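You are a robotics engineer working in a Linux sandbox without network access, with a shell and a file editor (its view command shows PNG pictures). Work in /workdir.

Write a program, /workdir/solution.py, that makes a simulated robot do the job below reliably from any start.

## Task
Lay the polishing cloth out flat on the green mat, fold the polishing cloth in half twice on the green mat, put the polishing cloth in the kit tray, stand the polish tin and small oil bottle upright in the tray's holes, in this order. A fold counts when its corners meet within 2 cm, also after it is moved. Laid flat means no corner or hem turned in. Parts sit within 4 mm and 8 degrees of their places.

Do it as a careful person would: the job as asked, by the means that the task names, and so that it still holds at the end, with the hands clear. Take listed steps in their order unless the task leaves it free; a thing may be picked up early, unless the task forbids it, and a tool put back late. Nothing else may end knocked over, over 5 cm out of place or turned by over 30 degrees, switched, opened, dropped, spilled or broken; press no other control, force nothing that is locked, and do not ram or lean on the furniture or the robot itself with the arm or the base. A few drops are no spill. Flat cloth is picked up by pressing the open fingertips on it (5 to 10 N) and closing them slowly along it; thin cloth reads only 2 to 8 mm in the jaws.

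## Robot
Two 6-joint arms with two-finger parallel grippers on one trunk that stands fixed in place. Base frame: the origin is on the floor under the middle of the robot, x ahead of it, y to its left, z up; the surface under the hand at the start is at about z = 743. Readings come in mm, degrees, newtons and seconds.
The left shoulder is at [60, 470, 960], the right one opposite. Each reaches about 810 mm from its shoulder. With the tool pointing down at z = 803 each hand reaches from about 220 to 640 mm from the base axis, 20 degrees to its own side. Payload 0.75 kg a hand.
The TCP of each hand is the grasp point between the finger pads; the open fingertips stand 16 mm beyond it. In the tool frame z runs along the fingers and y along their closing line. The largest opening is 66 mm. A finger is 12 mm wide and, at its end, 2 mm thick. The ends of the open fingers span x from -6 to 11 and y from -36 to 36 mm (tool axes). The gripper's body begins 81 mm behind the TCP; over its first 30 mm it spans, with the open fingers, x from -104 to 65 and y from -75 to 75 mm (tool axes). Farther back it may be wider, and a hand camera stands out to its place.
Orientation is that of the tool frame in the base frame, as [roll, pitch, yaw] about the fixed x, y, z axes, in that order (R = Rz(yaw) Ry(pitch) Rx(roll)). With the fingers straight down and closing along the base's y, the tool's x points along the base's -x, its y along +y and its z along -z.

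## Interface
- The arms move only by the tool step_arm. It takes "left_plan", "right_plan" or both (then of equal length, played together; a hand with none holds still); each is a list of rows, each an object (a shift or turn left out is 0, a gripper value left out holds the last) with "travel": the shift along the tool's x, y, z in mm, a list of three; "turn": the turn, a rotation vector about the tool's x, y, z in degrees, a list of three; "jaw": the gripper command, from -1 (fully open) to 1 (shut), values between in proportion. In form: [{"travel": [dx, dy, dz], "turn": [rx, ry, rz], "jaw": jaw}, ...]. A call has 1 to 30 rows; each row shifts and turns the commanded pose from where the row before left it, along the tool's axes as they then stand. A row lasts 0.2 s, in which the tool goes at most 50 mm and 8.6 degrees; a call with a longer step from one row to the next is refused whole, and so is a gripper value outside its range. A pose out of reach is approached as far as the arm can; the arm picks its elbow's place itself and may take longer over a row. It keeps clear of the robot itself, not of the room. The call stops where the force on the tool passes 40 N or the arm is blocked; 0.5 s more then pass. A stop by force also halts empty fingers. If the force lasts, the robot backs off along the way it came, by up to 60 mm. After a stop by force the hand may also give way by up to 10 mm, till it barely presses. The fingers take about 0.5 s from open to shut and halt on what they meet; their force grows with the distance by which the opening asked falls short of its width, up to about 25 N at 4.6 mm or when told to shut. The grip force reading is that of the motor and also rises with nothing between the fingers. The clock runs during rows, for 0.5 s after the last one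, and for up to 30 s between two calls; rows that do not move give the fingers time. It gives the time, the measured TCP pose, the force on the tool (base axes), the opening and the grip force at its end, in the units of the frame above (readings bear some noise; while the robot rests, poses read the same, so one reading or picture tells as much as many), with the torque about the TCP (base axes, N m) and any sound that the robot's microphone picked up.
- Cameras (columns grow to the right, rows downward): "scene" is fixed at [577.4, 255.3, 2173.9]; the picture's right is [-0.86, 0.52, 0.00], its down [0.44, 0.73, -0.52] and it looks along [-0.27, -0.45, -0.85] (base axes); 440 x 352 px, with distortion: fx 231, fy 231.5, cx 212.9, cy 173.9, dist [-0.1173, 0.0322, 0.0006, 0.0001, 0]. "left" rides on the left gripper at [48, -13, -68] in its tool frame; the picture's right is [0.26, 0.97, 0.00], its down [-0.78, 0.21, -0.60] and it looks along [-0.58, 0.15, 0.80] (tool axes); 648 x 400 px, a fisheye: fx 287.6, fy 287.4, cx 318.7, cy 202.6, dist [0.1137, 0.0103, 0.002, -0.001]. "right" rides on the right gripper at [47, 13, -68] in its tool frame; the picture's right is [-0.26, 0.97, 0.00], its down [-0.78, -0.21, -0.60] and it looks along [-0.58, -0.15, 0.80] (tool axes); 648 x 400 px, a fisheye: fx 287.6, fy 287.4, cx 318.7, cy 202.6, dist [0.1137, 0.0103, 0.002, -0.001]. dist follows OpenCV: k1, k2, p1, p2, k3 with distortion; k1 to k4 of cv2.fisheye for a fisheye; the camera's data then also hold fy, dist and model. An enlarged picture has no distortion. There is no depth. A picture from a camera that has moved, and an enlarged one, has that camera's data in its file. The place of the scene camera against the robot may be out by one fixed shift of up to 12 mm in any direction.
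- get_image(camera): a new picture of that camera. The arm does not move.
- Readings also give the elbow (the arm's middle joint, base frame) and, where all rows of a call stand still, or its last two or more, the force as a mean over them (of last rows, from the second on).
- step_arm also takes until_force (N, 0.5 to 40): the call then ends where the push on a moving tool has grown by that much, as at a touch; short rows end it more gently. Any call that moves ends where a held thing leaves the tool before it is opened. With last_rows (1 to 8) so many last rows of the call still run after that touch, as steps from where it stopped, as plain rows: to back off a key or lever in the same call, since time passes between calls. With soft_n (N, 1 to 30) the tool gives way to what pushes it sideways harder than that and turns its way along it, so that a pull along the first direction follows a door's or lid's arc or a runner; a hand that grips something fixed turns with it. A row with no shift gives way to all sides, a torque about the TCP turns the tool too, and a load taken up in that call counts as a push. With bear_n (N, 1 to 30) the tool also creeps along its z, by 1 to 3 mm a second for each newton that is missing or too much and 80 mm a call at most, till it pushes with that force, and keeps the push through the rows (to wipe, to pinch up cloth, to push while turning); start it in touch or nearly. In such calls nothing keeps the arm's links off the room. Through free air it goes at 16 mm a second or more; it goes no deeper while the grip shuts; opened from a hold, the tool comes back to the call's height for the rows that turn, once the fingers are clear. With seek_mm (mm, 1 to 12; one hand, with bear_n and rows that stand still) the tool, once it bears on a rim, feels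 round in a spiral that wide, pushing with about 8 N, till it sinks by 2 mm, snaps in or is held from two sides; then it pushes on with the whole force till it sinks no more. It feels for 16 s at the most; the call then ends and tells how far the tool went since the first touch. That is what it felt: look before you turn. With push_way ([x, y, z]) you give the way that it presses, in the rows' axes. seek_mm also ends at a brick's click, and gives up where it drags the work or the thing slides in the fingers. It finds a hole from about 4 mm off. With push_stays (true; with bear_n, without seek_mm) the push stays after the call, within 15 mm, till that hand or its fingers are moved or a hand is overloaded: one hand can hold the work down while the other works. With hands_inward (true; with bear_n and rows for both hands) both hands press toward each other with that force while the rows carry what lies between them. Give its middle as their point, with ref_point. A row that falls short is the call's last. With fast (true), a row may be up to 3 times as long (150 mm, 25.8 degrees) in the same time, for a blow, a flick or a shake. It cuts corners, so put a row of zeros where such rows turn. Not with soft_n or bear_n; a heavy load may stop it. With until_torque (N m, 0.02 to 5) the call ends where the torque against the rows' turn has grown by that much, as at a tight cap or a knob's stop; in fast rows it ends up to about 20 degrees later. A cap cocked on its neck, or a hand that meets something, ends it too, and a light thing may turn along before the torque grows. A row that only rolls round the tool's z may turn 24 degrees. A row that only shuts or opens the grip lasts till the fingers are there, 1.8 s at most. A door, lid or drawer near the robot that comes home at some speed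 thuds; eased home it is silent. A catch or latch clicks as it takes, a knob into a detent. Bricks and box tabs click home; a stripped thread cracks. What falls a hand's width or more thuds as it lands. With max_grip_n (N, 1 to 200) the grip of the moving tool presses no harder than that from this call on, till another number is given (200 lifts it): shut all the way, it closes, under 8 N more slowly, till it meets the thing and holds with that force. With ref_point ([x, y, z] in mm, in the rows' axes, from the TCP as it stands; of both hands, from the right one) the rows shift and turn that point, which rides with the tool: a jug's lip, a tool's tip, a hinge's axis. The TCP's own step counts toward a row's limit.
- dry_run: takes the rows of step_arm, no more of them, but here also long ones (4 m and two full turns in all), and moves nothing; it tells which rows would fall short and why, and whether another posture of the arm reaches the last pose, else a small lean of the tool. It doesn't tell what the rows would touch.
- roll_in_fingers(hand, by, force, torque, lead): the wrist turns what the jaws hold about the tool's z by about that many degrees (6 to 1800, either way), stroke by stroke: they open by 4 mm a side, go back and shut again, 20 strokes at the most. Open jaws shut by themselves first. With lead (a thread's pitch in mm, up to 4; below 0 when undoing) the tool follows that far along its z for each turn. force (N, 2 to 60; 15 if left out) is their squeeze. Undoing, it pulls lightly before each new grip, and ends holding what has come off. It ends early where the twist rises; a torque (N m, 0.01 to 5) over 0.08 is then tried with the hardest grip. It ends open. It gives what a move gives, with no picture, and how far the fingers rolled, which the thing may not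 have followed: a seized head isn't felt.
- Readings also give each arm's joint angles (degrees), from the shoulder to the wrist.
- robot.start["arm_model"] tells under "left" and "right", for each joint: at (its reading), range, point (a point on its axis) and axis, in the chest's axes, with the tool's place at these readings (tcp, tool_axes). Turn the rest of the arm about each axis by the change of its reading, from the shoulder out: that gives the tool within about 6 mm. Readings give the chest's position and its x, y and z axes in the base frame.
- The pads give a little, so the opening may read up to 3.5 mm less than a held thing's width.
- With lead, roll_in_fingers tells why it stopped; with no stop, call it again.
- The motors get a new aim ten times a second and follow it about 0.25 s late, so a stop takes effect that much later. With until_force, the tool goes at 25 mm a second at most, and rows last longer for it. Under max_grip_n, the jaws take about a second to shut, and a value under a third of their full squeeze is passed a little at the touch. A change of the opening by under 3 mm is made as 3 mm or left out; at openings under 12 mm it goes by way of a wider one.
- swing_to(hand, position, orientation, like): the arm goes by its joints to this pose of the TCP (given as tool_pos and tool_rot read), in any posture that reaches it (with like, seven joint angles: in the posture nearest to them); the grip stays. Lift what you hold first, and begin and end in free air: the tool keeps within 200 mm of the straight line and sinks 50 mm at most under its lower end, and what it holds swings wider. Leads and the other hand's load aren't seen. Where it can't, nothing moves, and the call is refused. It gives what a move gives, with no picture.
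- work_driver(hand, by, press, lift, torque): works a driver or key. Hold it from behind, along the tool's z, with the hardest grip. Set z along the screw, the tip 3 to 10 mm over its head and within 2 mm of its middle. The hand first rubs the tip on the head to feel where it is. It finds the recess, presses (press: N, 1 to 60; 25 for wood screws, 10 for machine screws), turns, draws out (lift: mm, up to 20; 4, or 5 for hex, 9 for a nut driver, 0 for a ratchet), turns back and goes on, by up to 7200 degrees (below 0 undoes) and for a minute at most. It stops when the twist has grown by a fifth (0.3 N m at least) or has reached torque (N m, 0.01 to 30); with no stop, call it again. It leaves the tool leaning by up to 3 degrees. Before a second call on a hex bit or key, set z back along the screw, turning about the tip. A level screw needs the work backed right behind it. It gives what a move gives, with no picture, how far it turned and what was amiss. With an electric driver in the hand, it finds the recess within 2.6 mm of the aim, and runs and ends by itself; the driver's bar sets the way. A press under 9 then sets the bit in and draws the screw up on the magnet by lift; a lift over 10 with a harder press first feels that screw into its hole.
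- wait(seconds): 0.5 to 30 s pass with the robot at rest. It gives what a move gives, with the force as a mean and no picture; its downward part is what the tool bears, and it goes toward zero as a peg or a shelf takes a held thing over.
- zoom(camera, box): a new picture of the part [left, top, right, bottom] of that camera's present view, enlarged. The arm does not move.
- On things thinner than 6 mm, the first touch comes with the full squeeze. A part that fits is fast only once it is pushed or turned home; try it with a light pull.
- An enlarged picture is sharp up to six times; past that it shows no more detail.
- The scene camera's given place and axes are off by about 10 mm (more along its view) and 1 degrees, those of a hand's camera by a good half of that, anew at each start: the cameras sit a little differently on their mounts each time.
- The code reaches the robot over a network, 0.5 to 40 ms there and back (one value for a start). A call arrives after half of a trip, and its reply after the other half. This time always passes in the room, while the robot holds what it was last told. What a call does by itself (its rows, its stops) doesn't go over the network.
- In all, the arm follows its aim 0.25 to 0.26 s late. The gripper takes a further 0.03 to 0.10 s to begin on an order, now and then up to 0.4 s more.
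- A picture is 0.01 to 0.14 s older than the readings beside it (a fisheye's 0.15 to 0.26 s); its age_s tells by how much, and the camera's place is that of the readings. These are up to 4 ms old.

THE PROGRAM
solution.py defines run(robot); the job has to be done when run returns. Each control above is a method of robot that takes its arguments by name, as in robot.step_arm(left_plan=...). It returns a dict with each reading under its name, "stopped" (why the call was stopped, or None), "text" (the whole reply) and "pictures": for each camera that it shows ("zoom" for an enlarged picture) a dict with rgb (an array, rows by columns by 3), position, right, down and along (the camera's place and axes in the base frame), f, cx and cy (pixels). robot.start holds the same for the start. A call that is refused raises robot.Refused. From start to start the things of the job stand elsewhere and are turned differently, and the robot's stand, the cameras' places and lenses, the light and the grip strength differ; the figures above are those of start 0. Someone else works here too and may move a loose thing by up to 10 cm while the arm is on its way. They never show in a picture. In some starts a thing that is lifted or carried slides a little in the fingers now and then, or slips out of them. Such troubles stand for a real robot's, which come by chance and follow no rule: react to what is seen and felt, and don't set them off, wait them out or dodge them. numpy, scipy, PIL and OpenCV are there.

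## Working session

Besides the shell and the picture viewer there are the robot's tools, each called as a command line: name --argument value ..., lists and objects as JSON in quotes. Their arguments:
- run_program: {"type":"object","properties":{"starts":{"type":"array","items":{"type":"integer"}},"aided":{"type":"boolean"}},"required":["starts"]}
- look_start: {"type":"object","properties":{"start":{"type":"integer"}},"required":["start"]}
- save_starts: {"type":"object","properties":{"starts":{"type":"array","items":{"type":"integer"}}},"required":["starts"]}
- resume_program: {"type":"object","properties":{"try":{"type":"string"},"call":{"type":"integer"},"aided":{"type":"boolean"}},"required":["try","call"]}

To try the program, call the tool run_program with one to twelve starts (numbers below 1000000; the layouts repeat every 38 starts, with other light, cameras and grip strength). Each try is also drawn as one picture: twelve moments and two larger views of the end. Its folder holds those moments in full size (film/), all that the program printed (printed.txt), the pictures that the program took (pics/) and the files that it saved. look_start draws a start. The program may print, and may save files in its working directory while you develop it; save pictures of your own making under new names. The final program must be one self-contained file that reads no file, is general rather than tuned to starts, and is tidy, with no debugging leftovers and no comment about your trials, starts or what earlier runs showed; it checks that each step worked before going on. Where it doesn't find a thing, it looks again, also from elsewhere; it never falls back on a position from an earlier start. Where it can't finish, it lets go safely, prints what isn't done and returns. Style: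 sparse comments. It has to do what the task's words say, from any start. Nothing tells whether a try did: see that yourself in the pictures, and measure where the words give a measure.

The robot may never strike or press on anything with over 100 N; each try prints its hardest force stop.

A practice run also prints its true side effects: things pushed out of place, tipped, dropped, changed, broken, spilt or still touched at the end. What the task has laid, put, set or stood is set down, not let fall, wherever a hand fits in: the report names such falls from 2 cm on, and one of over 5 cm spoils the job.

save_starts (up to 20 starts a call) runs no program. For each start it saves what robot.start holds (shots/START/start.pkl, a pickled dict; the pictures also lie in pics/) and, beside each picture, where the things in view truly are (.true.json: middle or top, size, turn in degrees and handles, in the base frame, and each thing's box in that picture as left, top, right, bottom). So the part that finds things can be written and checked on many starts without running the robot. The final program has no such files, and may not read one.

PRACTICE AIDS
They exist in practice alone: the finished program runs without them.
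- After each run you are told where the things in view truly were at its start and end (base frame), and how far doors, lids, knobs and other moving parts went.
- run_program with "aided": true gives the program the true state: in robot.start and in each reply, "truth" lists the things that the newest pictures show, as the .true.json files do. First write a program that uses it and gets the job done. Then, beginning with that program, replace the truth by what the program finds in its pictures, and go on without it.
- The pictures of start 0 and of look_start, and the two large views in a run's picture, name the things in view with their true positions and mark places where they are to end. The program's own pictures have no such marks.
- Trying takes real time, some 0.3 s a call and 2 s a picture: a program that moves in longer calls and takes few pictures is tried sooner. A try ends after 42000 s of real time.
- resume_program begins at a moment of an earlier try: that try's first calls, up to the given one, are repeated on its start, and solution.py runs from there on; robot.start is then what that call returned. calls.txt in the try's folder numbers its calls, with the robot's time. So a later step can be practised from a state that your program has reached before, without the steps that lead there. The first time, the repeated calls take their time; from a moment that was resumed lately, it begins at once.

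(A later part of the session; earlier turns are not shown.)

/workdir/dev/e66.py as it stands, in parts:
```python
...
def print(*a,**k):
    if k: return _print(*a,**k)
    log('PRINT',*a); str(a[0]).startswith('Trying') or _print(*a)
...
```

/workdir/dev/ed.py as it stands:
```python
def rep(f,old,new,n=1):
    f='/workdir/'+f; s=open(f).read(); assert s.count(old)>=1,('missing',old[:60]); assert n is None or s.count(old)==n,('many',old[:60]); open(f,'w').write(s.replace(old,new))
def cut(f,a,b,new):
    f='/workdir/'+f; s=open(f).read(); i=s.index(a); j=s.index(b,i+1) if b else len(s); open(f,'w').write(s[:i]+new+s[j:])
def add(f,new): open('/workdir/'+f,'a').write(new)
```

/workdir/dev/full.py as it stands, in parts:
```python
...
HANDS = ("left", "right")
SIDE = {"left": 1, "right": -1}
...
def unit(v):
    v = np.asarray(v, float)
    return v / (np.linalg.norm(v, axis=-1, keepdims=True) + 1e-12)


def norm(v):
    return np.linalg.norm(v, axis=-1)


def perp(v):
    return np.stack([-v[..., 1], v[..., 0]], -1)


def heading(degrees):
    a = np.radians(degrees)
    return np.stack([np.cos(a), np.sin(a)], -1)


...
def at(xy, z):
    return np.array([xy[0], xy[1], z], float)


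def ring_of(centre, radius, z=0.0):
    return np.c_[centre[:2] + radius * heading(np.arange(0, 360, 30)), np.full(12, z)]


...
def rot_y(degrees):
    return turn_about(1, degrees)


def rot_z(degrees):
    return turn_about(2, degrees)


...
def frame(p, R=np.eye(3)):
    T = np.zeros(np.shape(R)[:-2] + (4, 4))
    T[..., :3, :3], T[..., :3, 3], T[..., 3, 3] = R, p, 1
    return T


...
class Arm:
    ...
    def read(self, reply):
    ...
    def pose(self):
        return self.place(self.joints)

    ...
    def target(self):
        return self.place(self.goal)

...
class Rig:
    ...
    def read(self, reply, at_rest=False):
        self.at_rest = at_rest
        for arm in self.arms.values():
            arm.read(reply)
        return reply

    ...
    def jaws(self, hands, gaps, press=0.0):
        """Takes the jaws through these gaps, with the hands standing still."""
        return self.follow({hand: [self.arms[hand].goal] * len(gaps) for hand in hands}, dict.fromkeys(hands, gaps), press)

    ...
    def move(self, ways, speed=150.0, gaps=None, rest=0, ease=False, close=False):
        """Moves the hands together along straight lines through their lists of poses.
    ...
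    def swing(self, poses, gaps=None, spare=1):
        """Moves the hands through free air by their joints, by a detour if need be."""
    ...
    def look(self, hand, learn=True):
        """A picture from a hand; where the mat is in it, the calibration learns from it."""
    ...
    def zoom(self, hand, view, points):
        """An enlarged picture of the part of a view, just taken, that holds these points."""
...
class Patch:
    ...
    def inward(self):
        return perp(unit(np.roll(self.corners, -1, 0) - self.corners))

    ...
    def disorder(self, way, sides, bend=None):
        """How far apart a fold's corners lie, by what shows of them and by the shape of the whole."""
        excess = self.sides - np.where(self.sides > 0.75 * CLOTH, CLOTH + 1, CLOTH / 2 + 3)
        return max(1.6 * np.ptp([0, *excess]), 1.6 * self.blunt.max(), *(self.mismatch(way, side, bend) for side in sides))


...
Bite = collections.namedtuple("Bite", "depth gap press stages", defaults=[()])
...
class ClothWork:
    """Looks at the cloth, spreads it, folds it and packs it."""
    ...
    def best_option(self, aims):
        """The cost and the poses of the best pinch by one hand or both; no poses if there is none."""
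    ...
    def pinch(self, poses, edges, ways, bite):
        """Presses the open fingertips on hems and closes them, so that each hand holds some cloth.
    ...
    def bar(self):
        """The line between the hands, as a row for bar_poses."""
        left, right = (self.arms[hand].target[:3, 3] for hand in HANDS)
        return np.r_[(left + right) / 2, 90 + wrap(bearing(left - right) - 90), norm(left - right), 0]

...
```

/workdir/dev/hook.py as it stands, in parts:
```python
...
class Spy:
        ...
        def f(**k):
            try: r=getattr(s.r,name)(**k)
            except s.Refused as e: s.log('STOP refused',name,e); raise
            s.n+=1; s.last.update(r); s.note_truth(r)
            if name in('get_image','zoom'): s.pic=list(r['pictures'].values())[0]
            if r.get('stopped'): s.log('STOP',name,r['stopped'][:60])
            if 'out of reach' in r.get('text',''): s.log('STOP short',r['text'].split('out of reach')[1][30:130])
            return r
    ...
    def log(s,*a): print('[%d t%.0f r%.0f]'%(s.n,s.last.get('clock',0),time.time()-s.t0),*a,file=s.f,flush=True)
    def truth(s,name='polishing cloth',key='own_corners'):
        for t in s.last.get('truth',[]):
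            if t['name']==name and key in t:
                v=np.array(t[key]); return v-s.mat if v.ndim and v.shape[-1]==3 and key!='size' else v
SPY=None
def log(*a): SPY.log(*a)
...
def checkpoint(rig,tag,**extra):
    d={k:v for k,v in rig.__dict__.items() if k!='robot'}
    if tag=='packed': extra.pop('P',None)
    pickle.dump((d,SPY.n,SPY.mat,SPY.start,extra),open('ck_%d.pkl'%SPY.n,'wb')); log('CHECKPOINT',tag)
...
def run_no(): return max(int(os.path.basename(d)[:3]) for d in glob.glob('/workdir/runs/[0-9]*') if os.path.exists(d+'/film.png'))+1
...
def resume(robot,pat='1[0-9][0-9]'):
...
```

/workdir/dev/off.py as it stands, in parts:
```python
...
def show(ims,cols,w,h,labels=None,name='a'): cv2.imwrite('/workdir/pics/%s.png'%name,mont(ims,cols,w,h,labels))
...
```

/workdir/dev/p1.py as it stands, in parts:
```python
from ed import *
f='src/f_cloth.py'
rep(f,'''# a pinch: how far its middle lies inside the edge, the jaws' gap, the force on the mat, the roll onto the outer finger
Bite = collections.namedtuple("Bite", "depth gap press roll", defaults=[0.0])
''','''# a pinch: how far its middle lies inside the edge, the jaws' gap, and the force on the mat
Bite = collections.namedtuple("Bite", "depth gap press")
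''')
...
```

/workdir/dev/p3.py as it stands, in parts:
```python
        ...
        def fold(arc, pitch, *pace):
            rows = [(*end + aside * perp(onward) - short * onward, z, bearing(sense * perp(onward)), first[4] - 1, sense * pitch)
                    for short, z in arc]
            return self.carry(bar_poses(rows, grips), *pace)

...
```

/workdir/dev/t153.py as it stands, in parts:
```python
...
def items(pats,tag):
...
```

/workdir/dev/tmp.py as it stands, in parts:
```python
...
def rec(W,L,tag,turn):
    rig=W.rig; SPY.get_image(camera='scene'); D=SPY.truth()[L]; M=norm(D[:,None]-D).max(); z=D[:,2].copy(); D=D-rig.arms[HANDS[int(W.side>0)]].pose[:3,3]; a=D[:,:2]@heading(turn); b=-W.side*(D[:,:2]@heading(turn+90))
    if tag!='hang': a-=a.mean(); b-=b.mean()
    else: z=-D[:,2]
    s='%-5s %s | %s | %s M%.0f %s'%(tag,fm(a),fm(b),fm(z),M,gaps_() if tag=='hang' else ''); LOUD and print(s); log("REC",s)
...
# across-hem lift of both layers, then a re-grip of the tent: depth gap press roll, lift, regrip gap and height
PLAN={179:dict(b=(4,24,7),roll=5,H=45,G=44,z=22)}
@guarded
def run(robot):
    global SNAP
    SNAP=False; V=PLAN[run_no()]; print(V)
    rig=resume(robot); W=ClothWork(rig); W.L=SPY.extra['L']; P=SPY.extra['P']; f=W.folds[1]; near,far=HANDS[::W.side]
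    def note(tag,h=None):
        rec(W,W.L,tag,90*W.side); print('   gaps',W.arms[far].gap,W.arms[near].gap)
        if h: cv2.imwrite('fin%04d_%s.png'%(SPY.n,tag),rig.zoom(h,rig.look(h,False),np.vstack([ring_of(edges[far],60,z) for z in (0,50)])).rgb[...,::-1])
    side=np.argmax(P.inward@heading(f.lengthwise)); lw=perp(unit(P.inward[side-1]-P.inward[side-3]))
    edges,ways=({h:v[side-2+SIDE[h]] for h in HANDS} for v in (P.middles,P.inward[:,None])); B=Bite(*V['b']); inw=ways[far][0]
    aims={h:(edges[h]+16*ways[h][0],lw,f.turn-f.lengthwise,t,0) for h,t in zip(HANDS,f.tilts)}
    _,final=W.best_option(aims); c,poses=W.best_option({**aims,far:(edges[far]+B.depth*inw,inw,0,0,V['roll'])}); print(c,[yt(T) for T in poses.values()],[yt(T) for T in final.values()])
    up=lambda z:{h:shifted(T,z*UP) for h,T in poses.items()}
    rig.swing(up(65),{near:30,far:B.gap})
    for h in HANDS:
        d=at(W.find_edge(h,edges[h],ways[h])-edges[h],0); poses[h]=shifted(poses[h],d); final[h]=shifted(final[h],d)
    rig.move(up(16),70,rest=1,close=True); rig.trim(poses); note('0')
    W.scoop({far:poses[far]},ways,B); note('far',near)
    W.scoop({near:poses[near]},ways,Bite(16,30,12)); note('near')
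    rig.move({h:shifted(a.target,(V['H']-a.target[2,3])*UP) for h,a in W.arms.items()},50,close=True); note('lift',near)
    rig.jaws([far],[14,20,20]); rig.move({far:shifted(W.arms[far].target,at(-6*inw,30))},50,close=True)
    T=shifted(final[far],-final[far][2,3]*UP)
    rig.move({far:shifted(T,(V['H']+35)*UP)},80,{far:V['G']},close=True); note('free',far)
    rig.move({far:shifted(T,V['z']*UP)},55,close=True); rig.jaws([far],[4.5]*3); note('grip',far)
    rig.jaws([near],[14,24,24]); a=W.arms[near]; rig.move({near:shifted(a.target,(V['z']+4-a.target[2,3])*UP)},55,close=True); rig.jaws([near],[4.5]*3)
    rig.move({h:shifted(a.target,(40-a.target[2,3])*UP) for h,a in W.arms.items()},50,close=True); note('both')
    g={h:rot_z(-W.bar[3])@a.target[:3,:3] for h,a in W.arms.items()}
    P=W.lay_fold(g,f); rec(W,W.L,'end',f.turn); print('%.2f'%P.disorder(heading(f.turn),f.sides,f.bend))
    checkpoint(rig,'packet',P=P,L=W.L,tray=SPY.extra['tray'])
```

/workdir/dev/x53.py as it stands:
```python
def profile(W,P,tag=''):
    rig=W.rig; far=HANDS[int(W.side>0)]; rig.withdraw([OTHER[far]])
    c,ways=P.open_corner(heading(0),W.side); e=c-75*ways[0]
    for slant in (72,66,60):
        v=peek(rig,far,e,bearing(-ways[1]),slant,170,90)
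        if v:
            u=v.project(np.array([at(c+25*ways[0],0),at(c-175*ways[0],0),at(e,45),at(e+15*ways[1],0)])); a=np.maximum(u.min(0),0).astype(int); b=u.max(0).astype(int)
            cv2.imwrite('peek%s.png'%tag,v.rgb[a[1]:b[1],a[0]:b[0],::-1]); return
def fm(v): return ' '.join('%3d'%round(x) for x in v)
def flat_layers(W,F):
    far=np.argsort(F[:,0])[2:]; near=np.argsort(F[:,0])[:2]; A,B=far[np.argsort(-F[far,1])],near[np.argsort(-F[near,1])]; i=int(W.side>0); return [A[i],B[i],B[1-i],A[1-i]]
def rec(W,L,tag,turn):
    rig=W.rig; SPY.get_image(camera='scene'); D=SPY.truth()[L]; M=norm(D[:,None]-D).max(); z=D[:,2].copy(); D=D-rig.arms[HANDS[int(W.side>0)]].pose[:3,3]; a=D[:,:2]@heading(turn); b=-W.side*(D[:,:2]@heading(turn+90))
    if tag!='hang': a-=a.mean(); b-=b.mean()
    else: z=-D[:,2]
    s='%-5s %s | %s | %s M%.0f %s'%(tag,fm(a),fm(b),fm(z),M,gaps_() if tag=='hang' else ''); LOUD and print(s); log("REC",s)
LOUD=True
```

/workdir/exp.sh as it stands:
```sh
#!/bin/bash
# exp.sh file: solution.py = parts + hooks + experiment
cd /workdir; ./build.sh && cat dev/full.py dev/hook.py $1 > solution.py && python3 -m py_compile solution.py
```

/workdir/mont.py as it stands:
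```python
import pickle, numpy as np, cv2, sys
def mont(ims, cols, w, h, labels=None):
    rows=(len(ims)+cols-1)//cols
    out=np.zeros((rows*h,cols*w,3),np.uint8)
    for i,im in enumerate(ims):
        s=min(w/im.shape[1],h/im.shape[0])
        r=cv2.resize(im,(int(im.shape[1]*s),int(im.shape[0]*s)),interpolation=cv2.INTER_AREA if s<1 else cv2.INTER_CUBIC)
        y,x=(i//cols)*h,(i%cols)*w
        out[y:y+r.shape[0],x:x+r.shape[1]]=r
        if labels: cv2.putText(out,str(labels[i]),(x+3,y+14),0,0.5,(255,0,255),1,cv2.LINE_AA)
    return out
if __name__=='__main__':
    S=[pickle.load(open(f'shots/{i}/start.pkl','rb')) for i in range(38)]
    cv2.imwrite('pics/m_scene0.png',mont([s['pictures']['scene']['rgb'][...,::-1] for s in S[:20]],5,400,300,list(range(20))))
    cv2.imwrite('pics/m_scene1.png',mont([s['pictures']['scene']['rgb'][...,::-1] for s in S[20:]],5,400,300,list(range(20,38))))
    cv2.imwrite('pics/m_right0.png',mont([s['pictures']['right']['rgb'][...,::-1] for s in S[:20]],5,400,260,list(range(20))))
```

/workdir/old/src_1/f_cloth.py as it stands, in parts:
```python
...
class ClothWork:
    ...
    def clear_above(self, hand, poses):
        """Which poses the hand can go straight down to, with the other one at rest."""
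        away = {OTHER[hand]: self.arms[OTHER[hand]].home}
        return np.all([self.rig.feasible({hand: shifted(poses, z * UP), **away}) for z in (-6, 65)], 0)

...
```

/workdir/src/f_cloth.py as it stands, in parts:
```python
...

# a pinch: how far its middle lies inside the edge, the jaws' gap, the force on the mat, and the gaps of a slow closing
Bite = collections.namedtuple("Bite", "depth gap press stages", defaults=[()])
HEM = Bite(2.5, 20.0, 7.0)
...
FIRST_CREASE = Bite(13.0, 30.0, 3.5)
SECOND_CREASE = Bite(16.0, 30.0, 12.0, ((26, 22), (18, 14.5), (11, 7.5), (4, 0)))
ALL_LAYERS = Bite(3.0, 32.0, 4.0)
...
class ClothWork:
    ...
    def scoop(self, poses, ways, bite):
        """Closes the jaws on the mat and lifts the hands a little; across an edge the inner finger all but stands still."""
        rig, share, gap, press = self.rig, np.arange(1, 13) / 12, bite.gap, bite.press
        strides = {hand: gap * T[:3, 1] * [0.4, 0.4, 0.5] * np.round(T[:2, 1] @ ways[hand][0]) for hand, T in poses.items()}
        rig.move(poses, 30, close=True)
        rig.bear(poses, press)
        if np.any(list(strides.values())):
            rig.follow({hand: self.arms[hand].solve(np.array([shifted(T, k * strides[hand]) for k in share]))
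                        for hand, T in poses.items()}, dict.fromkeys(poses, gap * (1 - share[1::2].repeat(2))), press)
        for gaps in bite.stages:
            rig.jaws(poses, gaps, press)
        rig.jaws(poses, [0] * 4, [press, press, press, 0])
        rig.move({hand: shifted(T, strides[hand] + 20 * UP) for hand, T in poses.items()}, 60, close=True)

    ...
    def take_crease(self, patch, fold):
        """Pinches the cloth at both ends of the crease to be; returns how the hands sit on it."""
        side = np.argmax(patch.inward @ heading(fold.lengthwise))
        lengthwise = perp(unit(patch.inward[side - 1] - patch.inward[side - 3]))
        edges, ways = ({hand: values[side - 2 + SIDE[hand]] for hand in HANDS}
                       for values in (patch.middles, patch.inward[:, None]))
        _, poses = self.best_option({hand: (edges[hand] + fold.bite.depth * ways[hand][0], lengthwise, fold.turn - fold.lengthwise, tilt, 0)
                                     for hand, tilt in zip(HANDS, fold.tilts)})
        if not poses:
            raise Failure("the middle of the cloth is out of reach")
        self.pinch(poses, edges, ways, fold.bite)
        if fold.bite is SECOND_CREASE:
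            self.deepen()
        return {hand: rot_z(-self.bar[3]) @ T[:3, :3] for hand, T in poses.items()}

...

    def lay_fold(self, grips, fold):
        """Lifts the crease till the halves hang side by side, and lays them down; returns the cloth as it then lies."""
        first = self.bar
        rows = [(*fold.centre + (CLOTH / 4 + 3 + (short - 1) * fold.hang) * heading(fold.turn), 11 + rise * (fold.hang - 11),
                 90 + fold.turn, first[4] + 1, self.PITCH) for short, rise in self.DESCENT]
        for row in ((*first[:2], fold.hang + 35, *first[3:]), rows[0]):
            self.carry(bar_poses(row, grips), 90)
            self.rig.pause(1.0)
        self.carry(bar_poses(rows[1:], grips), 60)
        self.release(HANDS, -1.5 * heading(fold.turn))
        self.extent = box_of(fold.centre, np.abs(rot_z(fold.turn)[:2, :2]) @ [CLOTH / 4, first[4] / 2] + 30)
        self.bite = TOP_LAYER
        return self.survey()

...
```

```bash
cd /workdir/dev; cat > t182.py <<'E'
from off import *
fs=sorted(f for r in sys.argv[1:] for f in glob.glob('../runs/%s_*/fin*.png'%r))
show([cv2.imread(f) for f in fs],4,380,300,[f.split('/')[2][:3]+f.split('/')[-1][7:-4] for f in fs])
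E
python3 t182.py 179
```

```text
(no output)
```

View /workdir/pics/a.png

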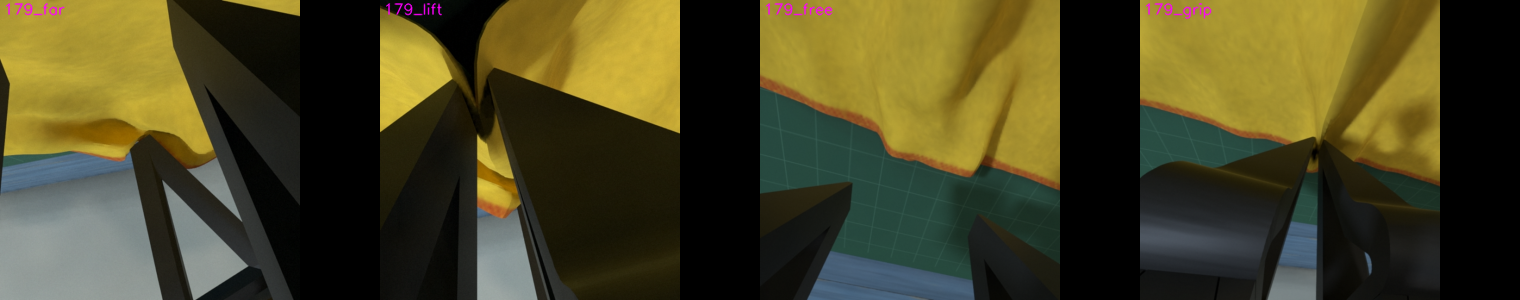

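```bash
cd /workdir; python3 - <<'E'
s=open('dev/e67.py').read()
s=s.replace("PLAN={179:","PLAN={180:dict(b=(1,18,7),roll=8,H=45,G=44,z=22,stop=1),181:dict(b=(8,32,7),roll=6,H=45,G=44,z=22,stop=1),182:dict(b=(0,24,5),roll=14,H=45,G=44,z=22,stop=1),179:")
s=s.replace("    g={h:rot_z(-W.bar[3])","    if V.get('stop'): return\n    g={h:rot_z(-W.bar[3])")
s=s.replace("note('far',near)","note('far')").replace("note('lift',near)","note('lift',far)").replace("rig.jaws([far],[4.5]*3); note('grip',far)","rig.jaws([far],[0 if V.get('stop') else 4.5]*3); note('grip')")
open('dev/e67.py','w').write(s)
E
cat dev/x53.py dev/e67.py > dev/tmp.py; ./exp.sh dev/tmp.py
```

```text
(no output)
```

resume_program --try "178_start144" --call 146 --aided true

```text
start 144: the program ran to its end; ended at 280 s after 39 calls; force stops 0; side effects: care cloth is still touched; picture: runs/180_start144/film.png
truly, at the start (base frame, mm): polishing cloth middle [395.0, 79.0, 758.0], its own corners [[317.0, 141.0, 744.0], [415.0, 73.0, 744.0], [526.0, -31.0, 744.0], [330.0, 105.0, 745.0]], 27% lying open; green mat top [393.0, 81.0, 743.0], turned -90.0 degrees; kit tray top [314.0, -304.0, 745.0], turned -90.0 degrees; polish tin middle [248.0, 372.0, 754.0], turned 167.0 degrees; small oil bottle middle [528.0, 380.0, 777.0], turned -32.0 degrees; kit tray middle [353.0, -304.0, 755.0], turned -90.0 degrees
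truly, at the end (base frame, mm): polishing cloth middle [416.0, 41.0, 750.0], its own corners [[479.0, 198.0, 757.0], [479.0, -114.0, 747.0], [480.0, -118.0, 744.0], [472.0, 188.0, 749.0]], 46% lying open; green mat top [393.0, 81.0, 743.0], turned -90.0 degrees; kit tray top [314.0, -304.0, 745.0], turned -90.0 degrees; polish tin middle [248.0, 372.0, 754.0], turned 167.0 degrees; small oil bottle middle [528.0, 380.0, 777.0], turned -32.0 degrees; kit tray middle [353.0, -304.0, 755.0], turned -90.0 degrees; teak offcut middle [768.0, -279.0, 751.0], turned -102.0 degrees
{'b': (1, 18, 7), 'roll': 8, 'H': 45, 'G': 44, 'z': 22, 'stop': 1}
4.225608978543596 [([116, -42, 3], -84, 30), ([-26, -41, 5], 0, 42)] [([105, -39, 2], 0, 11), ([-26, -41, 5], 0, 42)]
0     -165 -156 161 159 |   1 -10   5   4 |  13   6   1   4 M326 
   gaps 17.8 29.7
far   -164 -154 160 158 |   2  -9   4   4 |  13   6   1   4 M324 
   gaps 0.0 29.7
near  -163 -154 160 157 |   4  -6   2   2 |  13   6   1   4 M323 
   gaps 0.0 3.8
lift  -161 -151 157 154 |   3  -6   2   1 |  13   6   1   4 M318 
   gaps 0.0 3.8
free  -161 -151 157 154 |   3  -7   2   1 |  13   6   1   4 M318 
   gaps 44.1 3.8
grip  -160 -150 158 154 |   3  -7   2   1 |  13   6   1   4 M318 
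   gaps 0.0 3.8
both  -160 -150 156 152 |   2  -6   2   2 |  14   6   1   4 M316 
   gaps 0.0 5.2
```

resume_program --try "178_start144" --call 146 --aided true

```text
start 144: the program ran to its end; ended at 280 s after 39 calls; force stops 0; side effects: care cloth is still touched; picture: runs/181_start144/film.png
truly, at the start (base frame, mm): polishing cloth middle [395.0, 79.0, 758.0], its own corners [[317.0, 141.0, 744.0], [415.0, 73.0, 744.0], [526.0, -31.0, 744.0], [330.0, 105.0, 745.0]], 27% lying open; green mat top [393.0, 81.0, 743.0], turned -90.0 degrees; kit tray top [314.0, -304.0, 745.0], turned -90.0 degrees; polish tin middle [248.0, 372.0, 754.0], turned 167.0 degrees; small oil bottle middle [528.0, 380.0, 777.0], turned -32.0 degrees; kit tray middle [353.0, -304.0, 755.0], turned -90.0 degrees
truly, at the end (base frame, mm): polishing cloth middle [423.0, 38.0, 754.0], its own corners [[512.0, 159.0, 747.0], [495.0, -92.0, 747.0], [491.0, -104.0, 744.0], [492.0, 166.0, 751.0]], 42% lying open; green mat top [393.0, 81.0, 743.0], turned -90.0 degrees; kit tray top [314.0, -304.0, 745.0], turned -90.0 degrees; polish tin middle [248.0, 372.0, 754.0], turned 167.0 degrees; small oil bottle middle [528.0, 380.0, 777.0], turned -32.0 degrees; kit tray middle [353.0, -304.0, 755.0], turned -90.0 degrees; teak offcut middle [768.0, -279.0, 751.0], turned -102.0 degrees
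{'b': (8, 32, 7), 'roll': 6, 'H': 45, 'G': 44, 'z': 22, 'stop': 1}
2.749808590881118 [([109, -43, 3], -86, 24), ([-26, -41, 5], 0, 42)] [([105, -39, 2], 0, 11), ([-26, -41, 5], 0, 42)]
0     -165 -156 161 159 |   1 -10   5   4 |  13   6   1   4 M326 
   gaps 31.8 29.7
far   -146 -158 154 150 |   9 -10   1   1 |   8   8   1   4 M311 
   gaps 1.8 29.7
near  -146 -158 154 150 |  12  -8  -2  -2 |   7   8   1   4 M312 
   gaps 1.8 3.8
lift  -142 -153 150 145 |  12  -8  -2  -3 |   6   8   1   4 M303 
   gaps 1.8 3.8
free  -143 -153 150 145 |  12  -8  -2  -3 |   6   8   1   4 M303 
   gaps 43.8 3.8
grip  -132 -139 141 129 |  13  -6  -6  -2 |   4   8   1   5 M280 
   gaps 3.1 3.8
both  -127 -134 136 124 |  14  -6  -6  -2 |   4   8   1   4 M270 
   gaps 3.1 5.2
```

resume_program --try "178_start144" --call 146 --aided true

```text
start 144: the program ran to its end; ended at 280 s after 39 calls; force stops 0; side effects: care cloth is still touched; picture: runs/182_start144/film.png
truly, at the start (base frame, mm): polishing cloth middle [395.0, 79.0, 758.0], its own corners [[317.0, 141.0, 744.0], [415.0, 73.0, 744.0], [526.0, -31.0, 744.0], [330.0, 105.0, 745.0]], 27% lying open; green mat top [393.0, 81.0, 743.0], turned -90.0 degrees; kit tray top [314.0, -304.0, 745.0], turned -90.0 degrees; polish tin middle [248.0, 372.0, 754.0], turned 167.0 degrees; small oil bottle middle [528.0, 380.0, 777.0], turned -32.0 degrees; kit tray middle [353.0, -304.0, 755.0], turned -90.0 degrees
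truly, at the end (base frame, mm): polishing cloth middle [418.0, 39.0, 754.0], its own corners [[497.0, 169.0, 756.0], [488.0, -94.0, 747.0], [483.0, -103.0, 744.0], [484.0, 167.0, 751.0]], 41% lying open; green mat top [393.0, 81.0, 743.0], turned -90.0 degrees; kit tray top [314.0, -304.0, 745.0], turned -90.0 degrees; polish tin middle [248.0, 372.0, 754.0], turned 167.0 degrees; small oil bottle middle [528.0, 380.0, 777.0], turned -32.0 degrees; kit tray middle [353.0, -304.0, 755.0], turned -90.0 degrees; teak offcut middle [768.0, -279.0, 751.0], turned -102.0 degrees
{'b': (0, 24, 5), 'roll': 14, 'H': 45, 'G': 44, 'z': 22, 'stop': 1}
6.194916599973921 [([117, -42, 4], -79, 38), ([-26, -41, 5], 0, 42)] [([105, -39, 2], 0, 11), ([-26, -41, 5], 0, 42)]
0     -165 -156 161 159 |   1 -10   5   4 |  13   6   1   4 M326 
   gaps 23.8 29.7
far   -160 -155 162 152 |   0 -11   3   7 |  13   7   1   4 M322 
   gaps 0.7 29.7
near  -154 -148 156 146 |   3  -8   1   4 |  14   7   1   4 M309 
   gaps 0.7 2.4
lift  -147 -143 149 140 |   4  -6   0   4 |  14   8   1   4 M296 
   gaps 0.7 2.4
free  -146 -141 148 139 |   4  -7   0   4 |  14   8   1   4 M294 
   gaps 43.8 2.4
grip  -140 -138 143 135 |   6  -7  -2   2 |  13   8   1   4 M283 
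   gaps 3.5 2.4
both  -134 -132 138 129 |   9  -4  -5  -1 |  13   8   1   4 M273 
   gaps 3.5 4.5
```

```bash
cd /workdir/dev; python3 t182.py 180 181 182
```

```text
(no output)
```

View /workdir/pics/a.png

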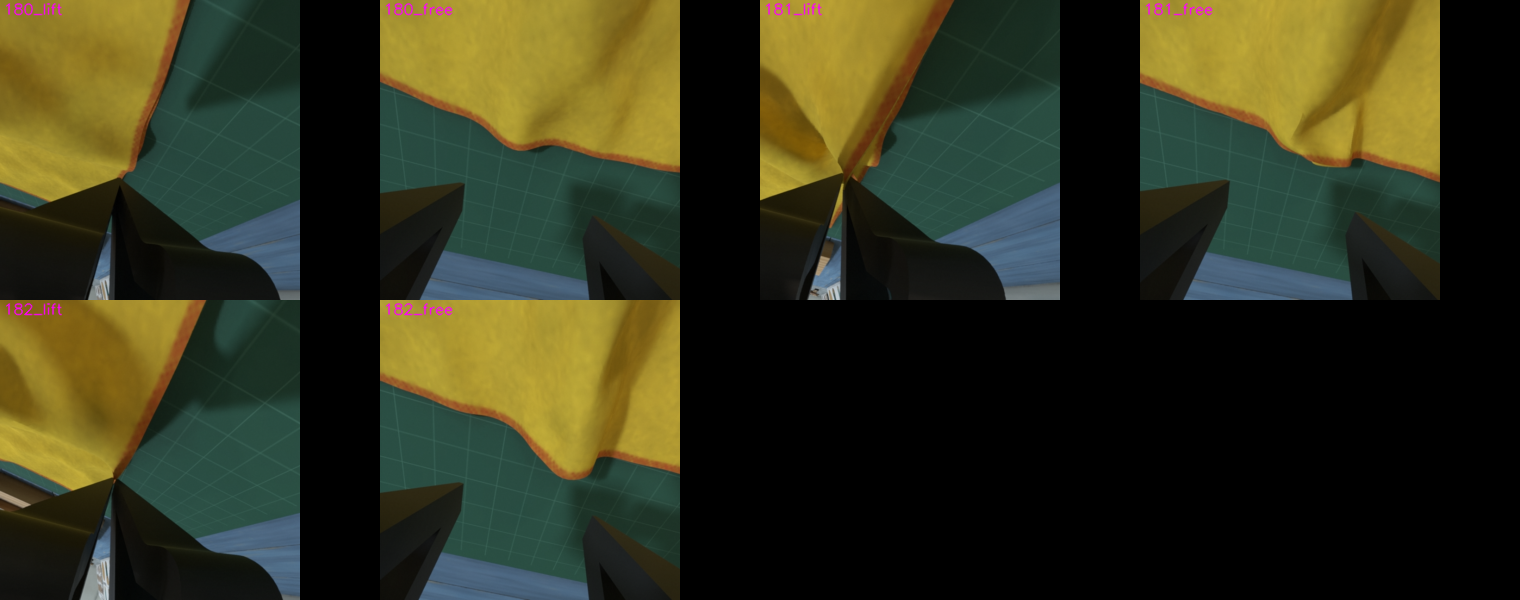

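```bash
cd /workdir; for r in 159 160 161 162 163 164 165 166 167 173 174; do echo "$r $(head -c 330 runs/${r}_*/printed.txt | cut -c1-48 | tr '\n' ';')"; done; cat > dev/e68.py <<'E'
# the near hand alone raises the ridge
PLAN={183:dict(t=42,way=[(45,0),(65,0),(85,0),(105,0),(60,0)]),184:dict(t=12,way=[(45,0),(45,15),(45,30),(65,30),(40,30)]),185:dict(t=30,way=[(40,0)],walk=[(45,40),(45,40)])}
@guarded
def run(robot):
    global SNAP
    SNAP=False; V=PLAN[run_no()]; print(V)
    rig=resume(robot); W=ClothWork(rig); W.L=SPY.extra['L']; P=SPY.extra['P']; f=W.folds[1]; near,far=HANDS[::W.side]; a=W.arms[near]
    def note(tag,h=None):
        SPY.get_image(camera='scene'); D=SPY.truth()[W.L]; print('%-8s outer %.0f inner %.0f gaps %.1f %.1f'%(tag,norm(D[0]-D[3]),norm(D[1]-D[2]),W.arms[far].gap,a.gap))
        if h: cv2.imwrite('fin%04d_%s.png'%(SPY.n,tag),rig.zoom(h,rig.look(h,False),np.vstack([ring_of(edges[far]-[40,0],80,z) for z in (0,50)])).rgb[...,::-1])
    side=np.argmax(P.inward@heading(f.lengthwise)); lw=perp(unit(P.inward[side-1]-P.inward[side-3]))
    edges,ways=({h:v[side-2+SIDE[h]] for h in HANDS} for v in (P.middles,P.inward[:,None])); inw=ways[near][0]
    _,poses=W.best_option({near:(edges[near]+16*inw,lw,0,V['t']*W.side,0)}); note('0')
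    W.pinch(poses,edges,ways,Bite(16,30,10)); note('near'); T=a.target
    for z,p in V['way']:
        rig.move({near:frame(at(T[:2,3],z),rot_y(-p)@T[:3,:3])},50,close=True); note('z%d p%d'%(z,p),far if (z,p) in V['way'][-2:] else None)
    for d,z in V.get('walk',[]):
        rig.jaws([near],[14,30,36]); T=a.target; p=T[:2,3]+d*inw
        rig.move({near:[frame(at(p,zz),T[:3,:3]) for zz in (30,6)]},60,close=True); rig.jaws([near],[0]*3); note('walk')
        rig.move({near:frame(at(p,z),T[:3,:3])},50,close=True); note('up',far)
E
cat dev/x53.py dev/e68.py > dev/tmp.py; ./exp.sh dev/tmp.py
```

```text
159 ((3, 36, 7), 10);end    -8   2   4   2 |   0  -1  -2   4 |   1   ;lift   -7   2   4   1 |   0  -1  -3   4 |   1   ;[65.9, 4.7];tray   -8   1   4   4 |   0  -1  -1   2 |   3   ;
160 ((9, 46, 7), 10);end    -8   2   4   2 |   0  -1  -2   4 |   1   ;lift   -7   2   4   1 |   0  -1  -3   4 |   1   ;[65.9, 3.1];tray   -6   1   3   2 |  -1   0  -1   2 |   3   ;
161 -35;scoop [1.9, 2.2];scoop [2.3, 1.8];scoop [2.0, 3.4];scoop [3.2, 3.4];end     1  12  -8  -4 |  -7 -25  20  12 |   2   ;4.21;
162 ((16, 30, 22), 0, 0);strip 164 164 -165 -162 |   2   2  -3  -2 |   2 ;F [array([-4.,  4., 29.]), array([-2., -6., 29.]; [1.7, 3.1] [33.5, 33.6] [array([ 0.3, -1.6,  1.;scoop [1.7, 3.0];lift  147 160 -159 -149 |  -2  12  -5  -5 |   1 ;
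163 ((16, 30, 14), 8, 0);strip 164 164 -165 -162 |   2   2  -3  -2 |   2 ;F [array([-7.,  8., 22.]), array([-2., -4., 20.];stopped in row 6 (left hand): the held thing lef; [0.0, 2.2] [25.6, 21.3] [a;
164 ((16, 30, 14), 20, 0, 0);near  162 161 -163 -160 |   0  -1   0   2 |   2 ;scoop [2.6, 2.2];lift  150 150 -153 -148 |   1   0  -2   0 |   2 ;
165 ==> runs/165_start110/printed.txt <==;Stopped: the polishing cloth would not stay neat;;==> runs/165_start111/printed.txt <==;Stopped: the polishing cloth would not stay neat;;==> runs/165_start112/printed.txt <==;Stopped: the polishing cloth would not stay neat;;==> runs/165_start113/printed.txt <==;Stopped: the polishing cloth would not stay neat;;==> runs/165_start114/printed.txt <==;Stopped: enough. Not done: fold the polishing cl;;==> runs/165_start115/printed.txt <==;Stopped: the polishing cloth would not stay neat;;==> runs/165_start116/printed.txt <==;Stopped: enough. Not done: fold the polishing cl;;==> runs/165_start117/printed.txt <==;Stopped: the polishing cloth would not stay neat;;==> runs/165_start118/printed.txt <==;Stopped: the polishing cloth would not stay neat;;==> runs/165_start119/printed.txt <==;Stopped: the polishing cloth would not stay neat;
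166 Bite(depth=5.0, gap=40.0, press=7.0, roll=8.0);end    -3   2   5  -3 |   3  -5  -1   3 |   1   ;roll -8.0 [  0.9 -39.    3.3];lift    2   6   8 -16 |   3  -6  -2   5 |   1   ;[66.0, 1.8];tray   -1   6   9 -14 |   2  -4  -1   3 |   3   ;
167 ((5, 40, 7, 8), 0.4, 8);down outer -18 inner 22 z3.3   0   0   0   0 39.;6 outer -2 inner 18 z2.1   2   1   1  -1 19.9 [-;8 outer 3 inner 17 z2.2   2   1   1  -1 13.9 [ 5;10 outer 6 inner 14 z3.1   3   1   1 -17 7.6 [-2;12 outer 10 inner 17 z3.1   4   3   3 -15 7.6 [ ;lift;
173 end   -15   8  13  -7 |   4  -3  -2   0 |   1   ;lift  -14   9  13  -8 |   4  -3  -1   0 |   1   ;hang  360 375 385 374 | -245 -229 -232 -235 | 23;dress  -2   4  11 -13 |  -2   2  -6   6 |   1   ;   seen 33 [164. 169. 169. 149.] turn 5 [10.  3.;lift   -3   4;
174 end   -12   6  11  -6 |  10  -6  -7   3 |   1   ;     [ -79. -206.  290.] 65.9 [ 42. -78.  10.];drag  -11   7  13  -8 |   9  -6  -7   3 |   1   ;     [ -38. -117.   49.] 2.1 [ 18. -96.  17.];drag  -11   6  13  -8 |   9  -6  -7   4 |   1   ;     [ -72. -168.   55.] 2.1 [ -26. -131.   19.];
```

resume_program --try "178_start144" --call 146 --aided true

```text
start 144: the program ran to its end; ended at 261 s after 28 calls; force stops 0; side effects: care cloth is still touched; picture: runs/183_start144/film.png
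truly, at the start (base frame, mm): polishing cloth middle [395.0, 79.0, 758.0], its own corners [[317.0, 141.0, 744.0], [415.0, 73.0, 744.0], [526.0, -31.0, 744.0], [330.0, 105.0, 745.0]], 27% lying open; green mat top [393.0, 81.0, 743.0], turned -90.0 degrees; kit tray top [314.0, -304.0, 745.0], turned -90.0 degrees; polish tin middle [248.0, 372.0, 754.0], turned 167.0 degrees; small oil bottle middle [528.0, 380.0, 777.0], turned -32.0 degrees; kit tray middle [353.0, -304.0, 755.0], turned -90.0 degrees
truly, at the end (base frame, mm): polishing cloth middle [396.0, 37.0, 752.0], its own corners [[454.0, 172.0, 756.0], [452.0, -92.0, 747.0], [453.0, -95.0, 744.0], [446.0, 161.0, 749.0]], 37% lying open; green mat top [393.0, 81.0, 743.0], turned -90.0 degrees; kit tray top [314.0, -304.0, 745.0], turned -90.0 degrees; polish tin middle [248.0, 372.0, 754.0], turned 167.0 degrees; small oil bottle middle [528.0, 380.0, 777.0], turned -32.0 degrees; kit tray middle [353.0, -304.0, 755.0], turned -90.0 degrees
{'t': 42, 'way': [(45, 0), (65, 0), (85, 0), (105, 0), (60, 0)]}
0        outer 324 inner 317 gaps 65.8 65.5
near     outer 319 inner 313 gaps 65.8 4.5
z45 p0   outer 314 inner 307 gaps 65.8 4.5
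z65 p0   outer 303 inner 296 gaps 65.8 4.5
z85 p0   outer 285 inner 278 gaps 65.8 4.5
z105 p0  outer 263 inner 256 gaps 65.8 4.5
z60 p0   outer 264 inner 256 gaps 65.8 4.5
```

resume_program --try "178_start144" --call 146 --aided true

```text
start 144: the program ran to its end; ended at 257 s after 28 calls; force stops 0; side effects: care cloth is still touched; picture: runs/184_start144/film.png
truly, at the start (base frame, mm): polishing cloth middle [395.0, 79.0, 758.0], its own corners [[317.0, 141.0, 744.0], [415.0, 73.0, 744.0], [526.0, -31.0, 744.0], [330.0, 105.0, 745.0]], 27% lying open; green mat top [393.0, 81.0, 743.0], turned -90.0 degrees; kit tray top [314.0, -304.0, 745.0], turned -90.0 degrees; polish tin middle [248.0, 372.0, 754.0], turned 167.0 degrees; small oil bottle middle [528.0, 380.0, 777.0], turned -32.0 degrees; kit tray middle [353.0, -304.0, 755.0], turned -90.0 degrees
truly, at the end (base frame, mm): polishing cloth middle [408.0, 37.0, 751.0], its own corners [[475.0, 178.0, 756.0], [478.0, -104.0, 747.0], [479.0, -107.0, 744.0], [465.0, 169.0, 749.0]], 41% lying open; green mat top [393.0, 81.0, 743.0], turned -90.0 degrees; kit tray top [314.0, -304.0, 745.0], turned -90.0 degrees; polish tin middle [248.0, 372.0, 754.0], turned 167.0 degrees; small oil bottle middle [528.0, 380.0, 777.0], turned -32.0 degrees; kit tray middle [353.0, -304.0, 755.0], turned -90.0 degrees
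{'t': 12, 'way': [(45, 0), (45, 15), (45, 30), (65, 30), (40, 30)]}
0        outer 324 inner 317 gaps 65.8 65.5
near     outer 319 inner 314 gaps 65.8 3.5
z45 p0   outer 309 inner 302 gaps 65.8 3.5
z45 p15  outer 306 inner 299 gaps 65.8 3.5
z45 p30  outer 296 inner 290 gaps 65.8 3.5
z65 p30  outer 283 inner 278 gaps 65.8 3.5
z40 p30  outer 282 inner 276 gaps 65.8 3.5
```

resume_program --try "178_start144" --call 146 --aided true

```text
start 144: the program ran to its end; ended at 267 s after 35 calls; force stops 0; side effects: care cloth is still touched; picture: runs/185_start144/film.png
truly, at the start (base frame, mm): polishing cloth middle [395.0, 79.0, 758.0], its own corners [[317.0, 141.0, 744.0], [415.0, 73.0, 744.0], [526.0, -31.0, 744.0], [330.0, 105.0, 745.0]], 27% lying open; green mat top [393.0, 81.0, 743.0], turned -90.0 degrees; kit tray top [314.0, -304.0, 745.0], turned -90.0 degrees; polish tin middle [248.0, 372.0, 754.0], turned 167.0 degrees; small oil bottle middle [528.0, 380.0, 777.0], turned -32.0 degrees; kit tray middle [353.0, -304.0, 755.0], turned -90.0 degrees
truly, at the end (base frame, mm): polishing cloth middle [420.0, 42.0, 760.0], its own corners [[495.0, 160.0, 758.0], [496.0, -75.0, 747.0], [498.0, -78.0, 744.0], [487.0, 154.0, 751.0]], 37% lying open; green mat top [393.0, 81.0, 743.0], turned -90.0 degrees; kit tray top [314.0, -304.0, 745.0], turned -90.0 degrees; polish tin middle [248.0, 372.0, 754.0], turned 167.0 degrees; small oil bottle middle [528.0, 380.0, 777.0], turned -32.0 degrees; kit tray middle [353.0, -304.0, 755.0], turned -90.0 degrees
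{'t': 30, 'way': [(40, 0)], 'walk': [(45, 40), (45, 40)]}
0        outer 324 inner 317 gaps 65.8 65.5
near     outer 318 inner 311 gaps 65.8 3.1
z40 p0   outer 314 inner 307 gaps 65.8 3.1
walk     outer 297 inner 293 gaps 65.8 3.1
up       outer 278 inner 274 gaps 65.8 3.1
walk     outer 255 inner 252 gaps 65.8 3.1
up       outer 235 inner 232 gaps 65.8 3.1
```

```bash
cd /workdir/dev; python3 t182.py 183 184 185
```

```text
(no output)
```

View /workdir/pics/a.png

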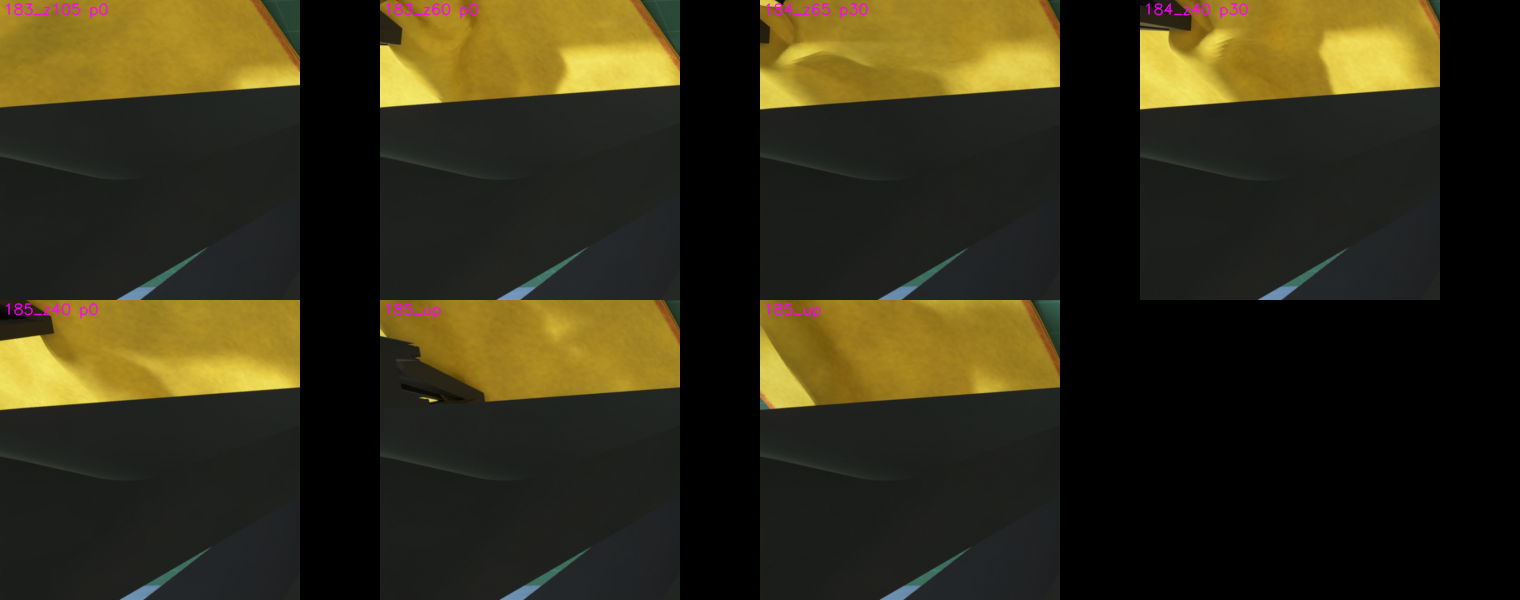

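```bash
cd /workdir/dev; cp -r ../src ../src_178; python3 - <<'E'
from ed import *
f='src/f_cloth.py'
rep(f,'''# a pinch: how far its middle lies inside the edge, the jaws' gap, the force on the mat, and the gaps of a slow closing
Bite = collections.namedtuple("Bite", "depth gap press stages", defaults=[()])''','''# a pinch: how far its middle lies inside the edge, the jaws' gap, and the force on the mat
Bite = collections.namedtuple("Bite", "depth gap press")''')
rep(f,"Bite(16.0, 30.0, 12.0, ((26, 22), (18, 14.5), (11, 7.5), (4, 0)))","Bite(15.0, 30.0, 10.0)")
rep(f,'''        for gaps in bite.stages:
            rig.jaws(poses, gaps, press)
''','')
cut(f,"        self.pinch(poses, edges, ways, fold.bite)\n","    def lay_fold",'''        (self.take_ridge if fold.bite is SECOND_CREASE else self.pinch)(poses, edges, ways, fold.bite)
        return {hand: rot_z(-self.bar[3]) @ T[:3, :3] for hand, T in poses.items()}

    def take_ridge(self, poses, edges, ways, bite):
        """Tips doubled cloth up by its crease into a ridge, and takes that lightly at both ends.

        Pinched on the flat, the lower layer would stay behind at the hems."""
        rig, (near, far) = self.rig, HANDS[::self.side]
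        uprights = frame(at(poses[near][:2, 3], 2.5), rot_y([30, 24, 18, 12]) @ poses[near][:3, :3])
        self.pinch({near: uprights[np.argmax(rig.clear_above(near, uprights))]}, edges, ways, bite)
        points = {near: self.arms[near].target[:2, 3], far: poses[far][:2, 3]}

        def above(hand, height):
            return {hand: frame(at(points[hand], height), poses[hand][:3, :3])}

        rig.move(above(near, 50), 50, close=True)
        rig.swing(above(far, 85), {far: 60})
        rig.move(above(far, 9), 55, close=True)
        rig.jaws([far], [40, 20, 4.5, 4.5, 4.5])
        for height, gaps in ((30, [14, 24, 24]), (9, [4.5] * 3)):
            rig.move(above(near, height), 55, close=True)
            rig.jaws([near], gaps)
        rig.move({**above(near, 24), **above(far, 24)}, 60, close=True)

''')
E
cat > e69.py <<'E'
def watch(W,loud):
    rig=W.rig; near,far=HANDS[::W.side]; _m,_j,_s=rig.move,rig.jaws,rig.swing; o=[]
    def note(tag,pic=False):
        SPY.get_image(camera='scene'); D=SPY.truth()[W.L]; s='%-5s outer %.0f inner %.0f mid %.0f gaps %.1f %.1f'%(tag,norm(D[0]-D[3]),norm(D[1]-D[2]),W.side*(D[:,1].mean()-W.arms[near].pose[1,3]),W.arms[far].gap,W.arms[near].gap); log('RIDGE',s); loud and print(s)
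        if pic: cv2.imwrite('fin%04d_%s.png'%(SPY.n,tag),rig.look(far,False).rgb[:300,130:510,::-1])
    def sw(*a,**k):
        r=_s(*a,**k)
        if any(f.name=='take_ridge' for f in traceback.extract_stack()[-3:]): note('tent',True)
        return r
    def jw(h,*a,**k):
        if list(h)==[far] and traceback.extract_stack()[-2].name=='take_ridge': note('down',True)
        return _j(h,*a,**k)
    rig.swing,rig.jaws=sw,jw
    def done(): del rig.swing,rig.jaws; note('held')
    return done
@guarded
def run(robot):
    global SNAP
    SNAP=False
    rig=resume(robot); W=ClothWork(rig); W.L=SPY.extra['L']; P=SPY.extra['P']; f=W.folds[1]
    done=watch(W,True); g=W.take_crease(P,f); done()
    P=W.lay_fold(g,f); rec(W,W.L,'end',f.turn); print('%.2f'%P.disorder(heading(f.turn),f.sides,f.bend))
    checkpoint(rig,'packet',P=P,L=W.L,tray=SPY.extra['tray'])
E
cd ..; cat dev/x53.py dev/e69.py > dev/tmp.py; ./exp.sh dev/tmp.py
```

```text
(no output)
```

resume_program --try "178_start144" --call 146 --aided true

```text
start 144: the program ran to its end; ended at 301 s after 46 calls; force stops 0; side effects: none; picture: runs/186_start144/film.png
truly, at the start (base frame, mm): polishing cloth middle [395.0, 79.0, 758.0], its own corners [[317.0, 141.0, 744.0], [415.0, 73.0, 744.0], [526.0, -31.0, 744.0], [330.0, 105.0, 745.0]], 27% lying open; green mat top [393.0, 81.0, 743.0], turned -90.0 degrees; kit tray top [314.0, -304.0, 745.0], turned -90.0 degrees; polish tin middle [248.0, 372.0, 754.0], turned 167.0 degrees; small oil bottle middle [528.0, 380.0, 777.0], turned -32.0 degrees; kit tray middle [353.0, -304.0, 755.0], turned -90.0 degrees
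truly, at the end (base frame, mm): polishing cloth middle [450.0, 33.0, 747.0], its own corners [[534.0, 100.0, 744.0], [537.0, 96.0, 753.0], [550.0, 92.0, 749.0], [533.0, 83.0, 744.0]], 26% lying open; green mat top [393.0, 81.0, 743.0], turned -90.0 degrees; kit tray top [314.0, -304.0, 745.0], turned -90.0 degrees; polish tin middle [248.0, 372.0, 754.0], turned 167.0 degrees; small oil bottle middle [528.0, 380.0, 777.0], turned -32.0 degrees; kit tray middle [353.0, -304.0, 755.0], turned -90.0 degrees
tent  outer 302 inner 299 mid 2 gaps 59.8 4.2
down  outer 302 inner 299 mid 2 gaps 59.8 4.2
held  outer 251 inner 265 mid 2 gaps 4.9 4.9
end    -7  -2  11  -3 |   5 -11   3   3 |   1   1   6  10 M20 
11.87
```

```bash
cd /workdir/dev; python3 t182.py 186
```

```text
(no output)
```

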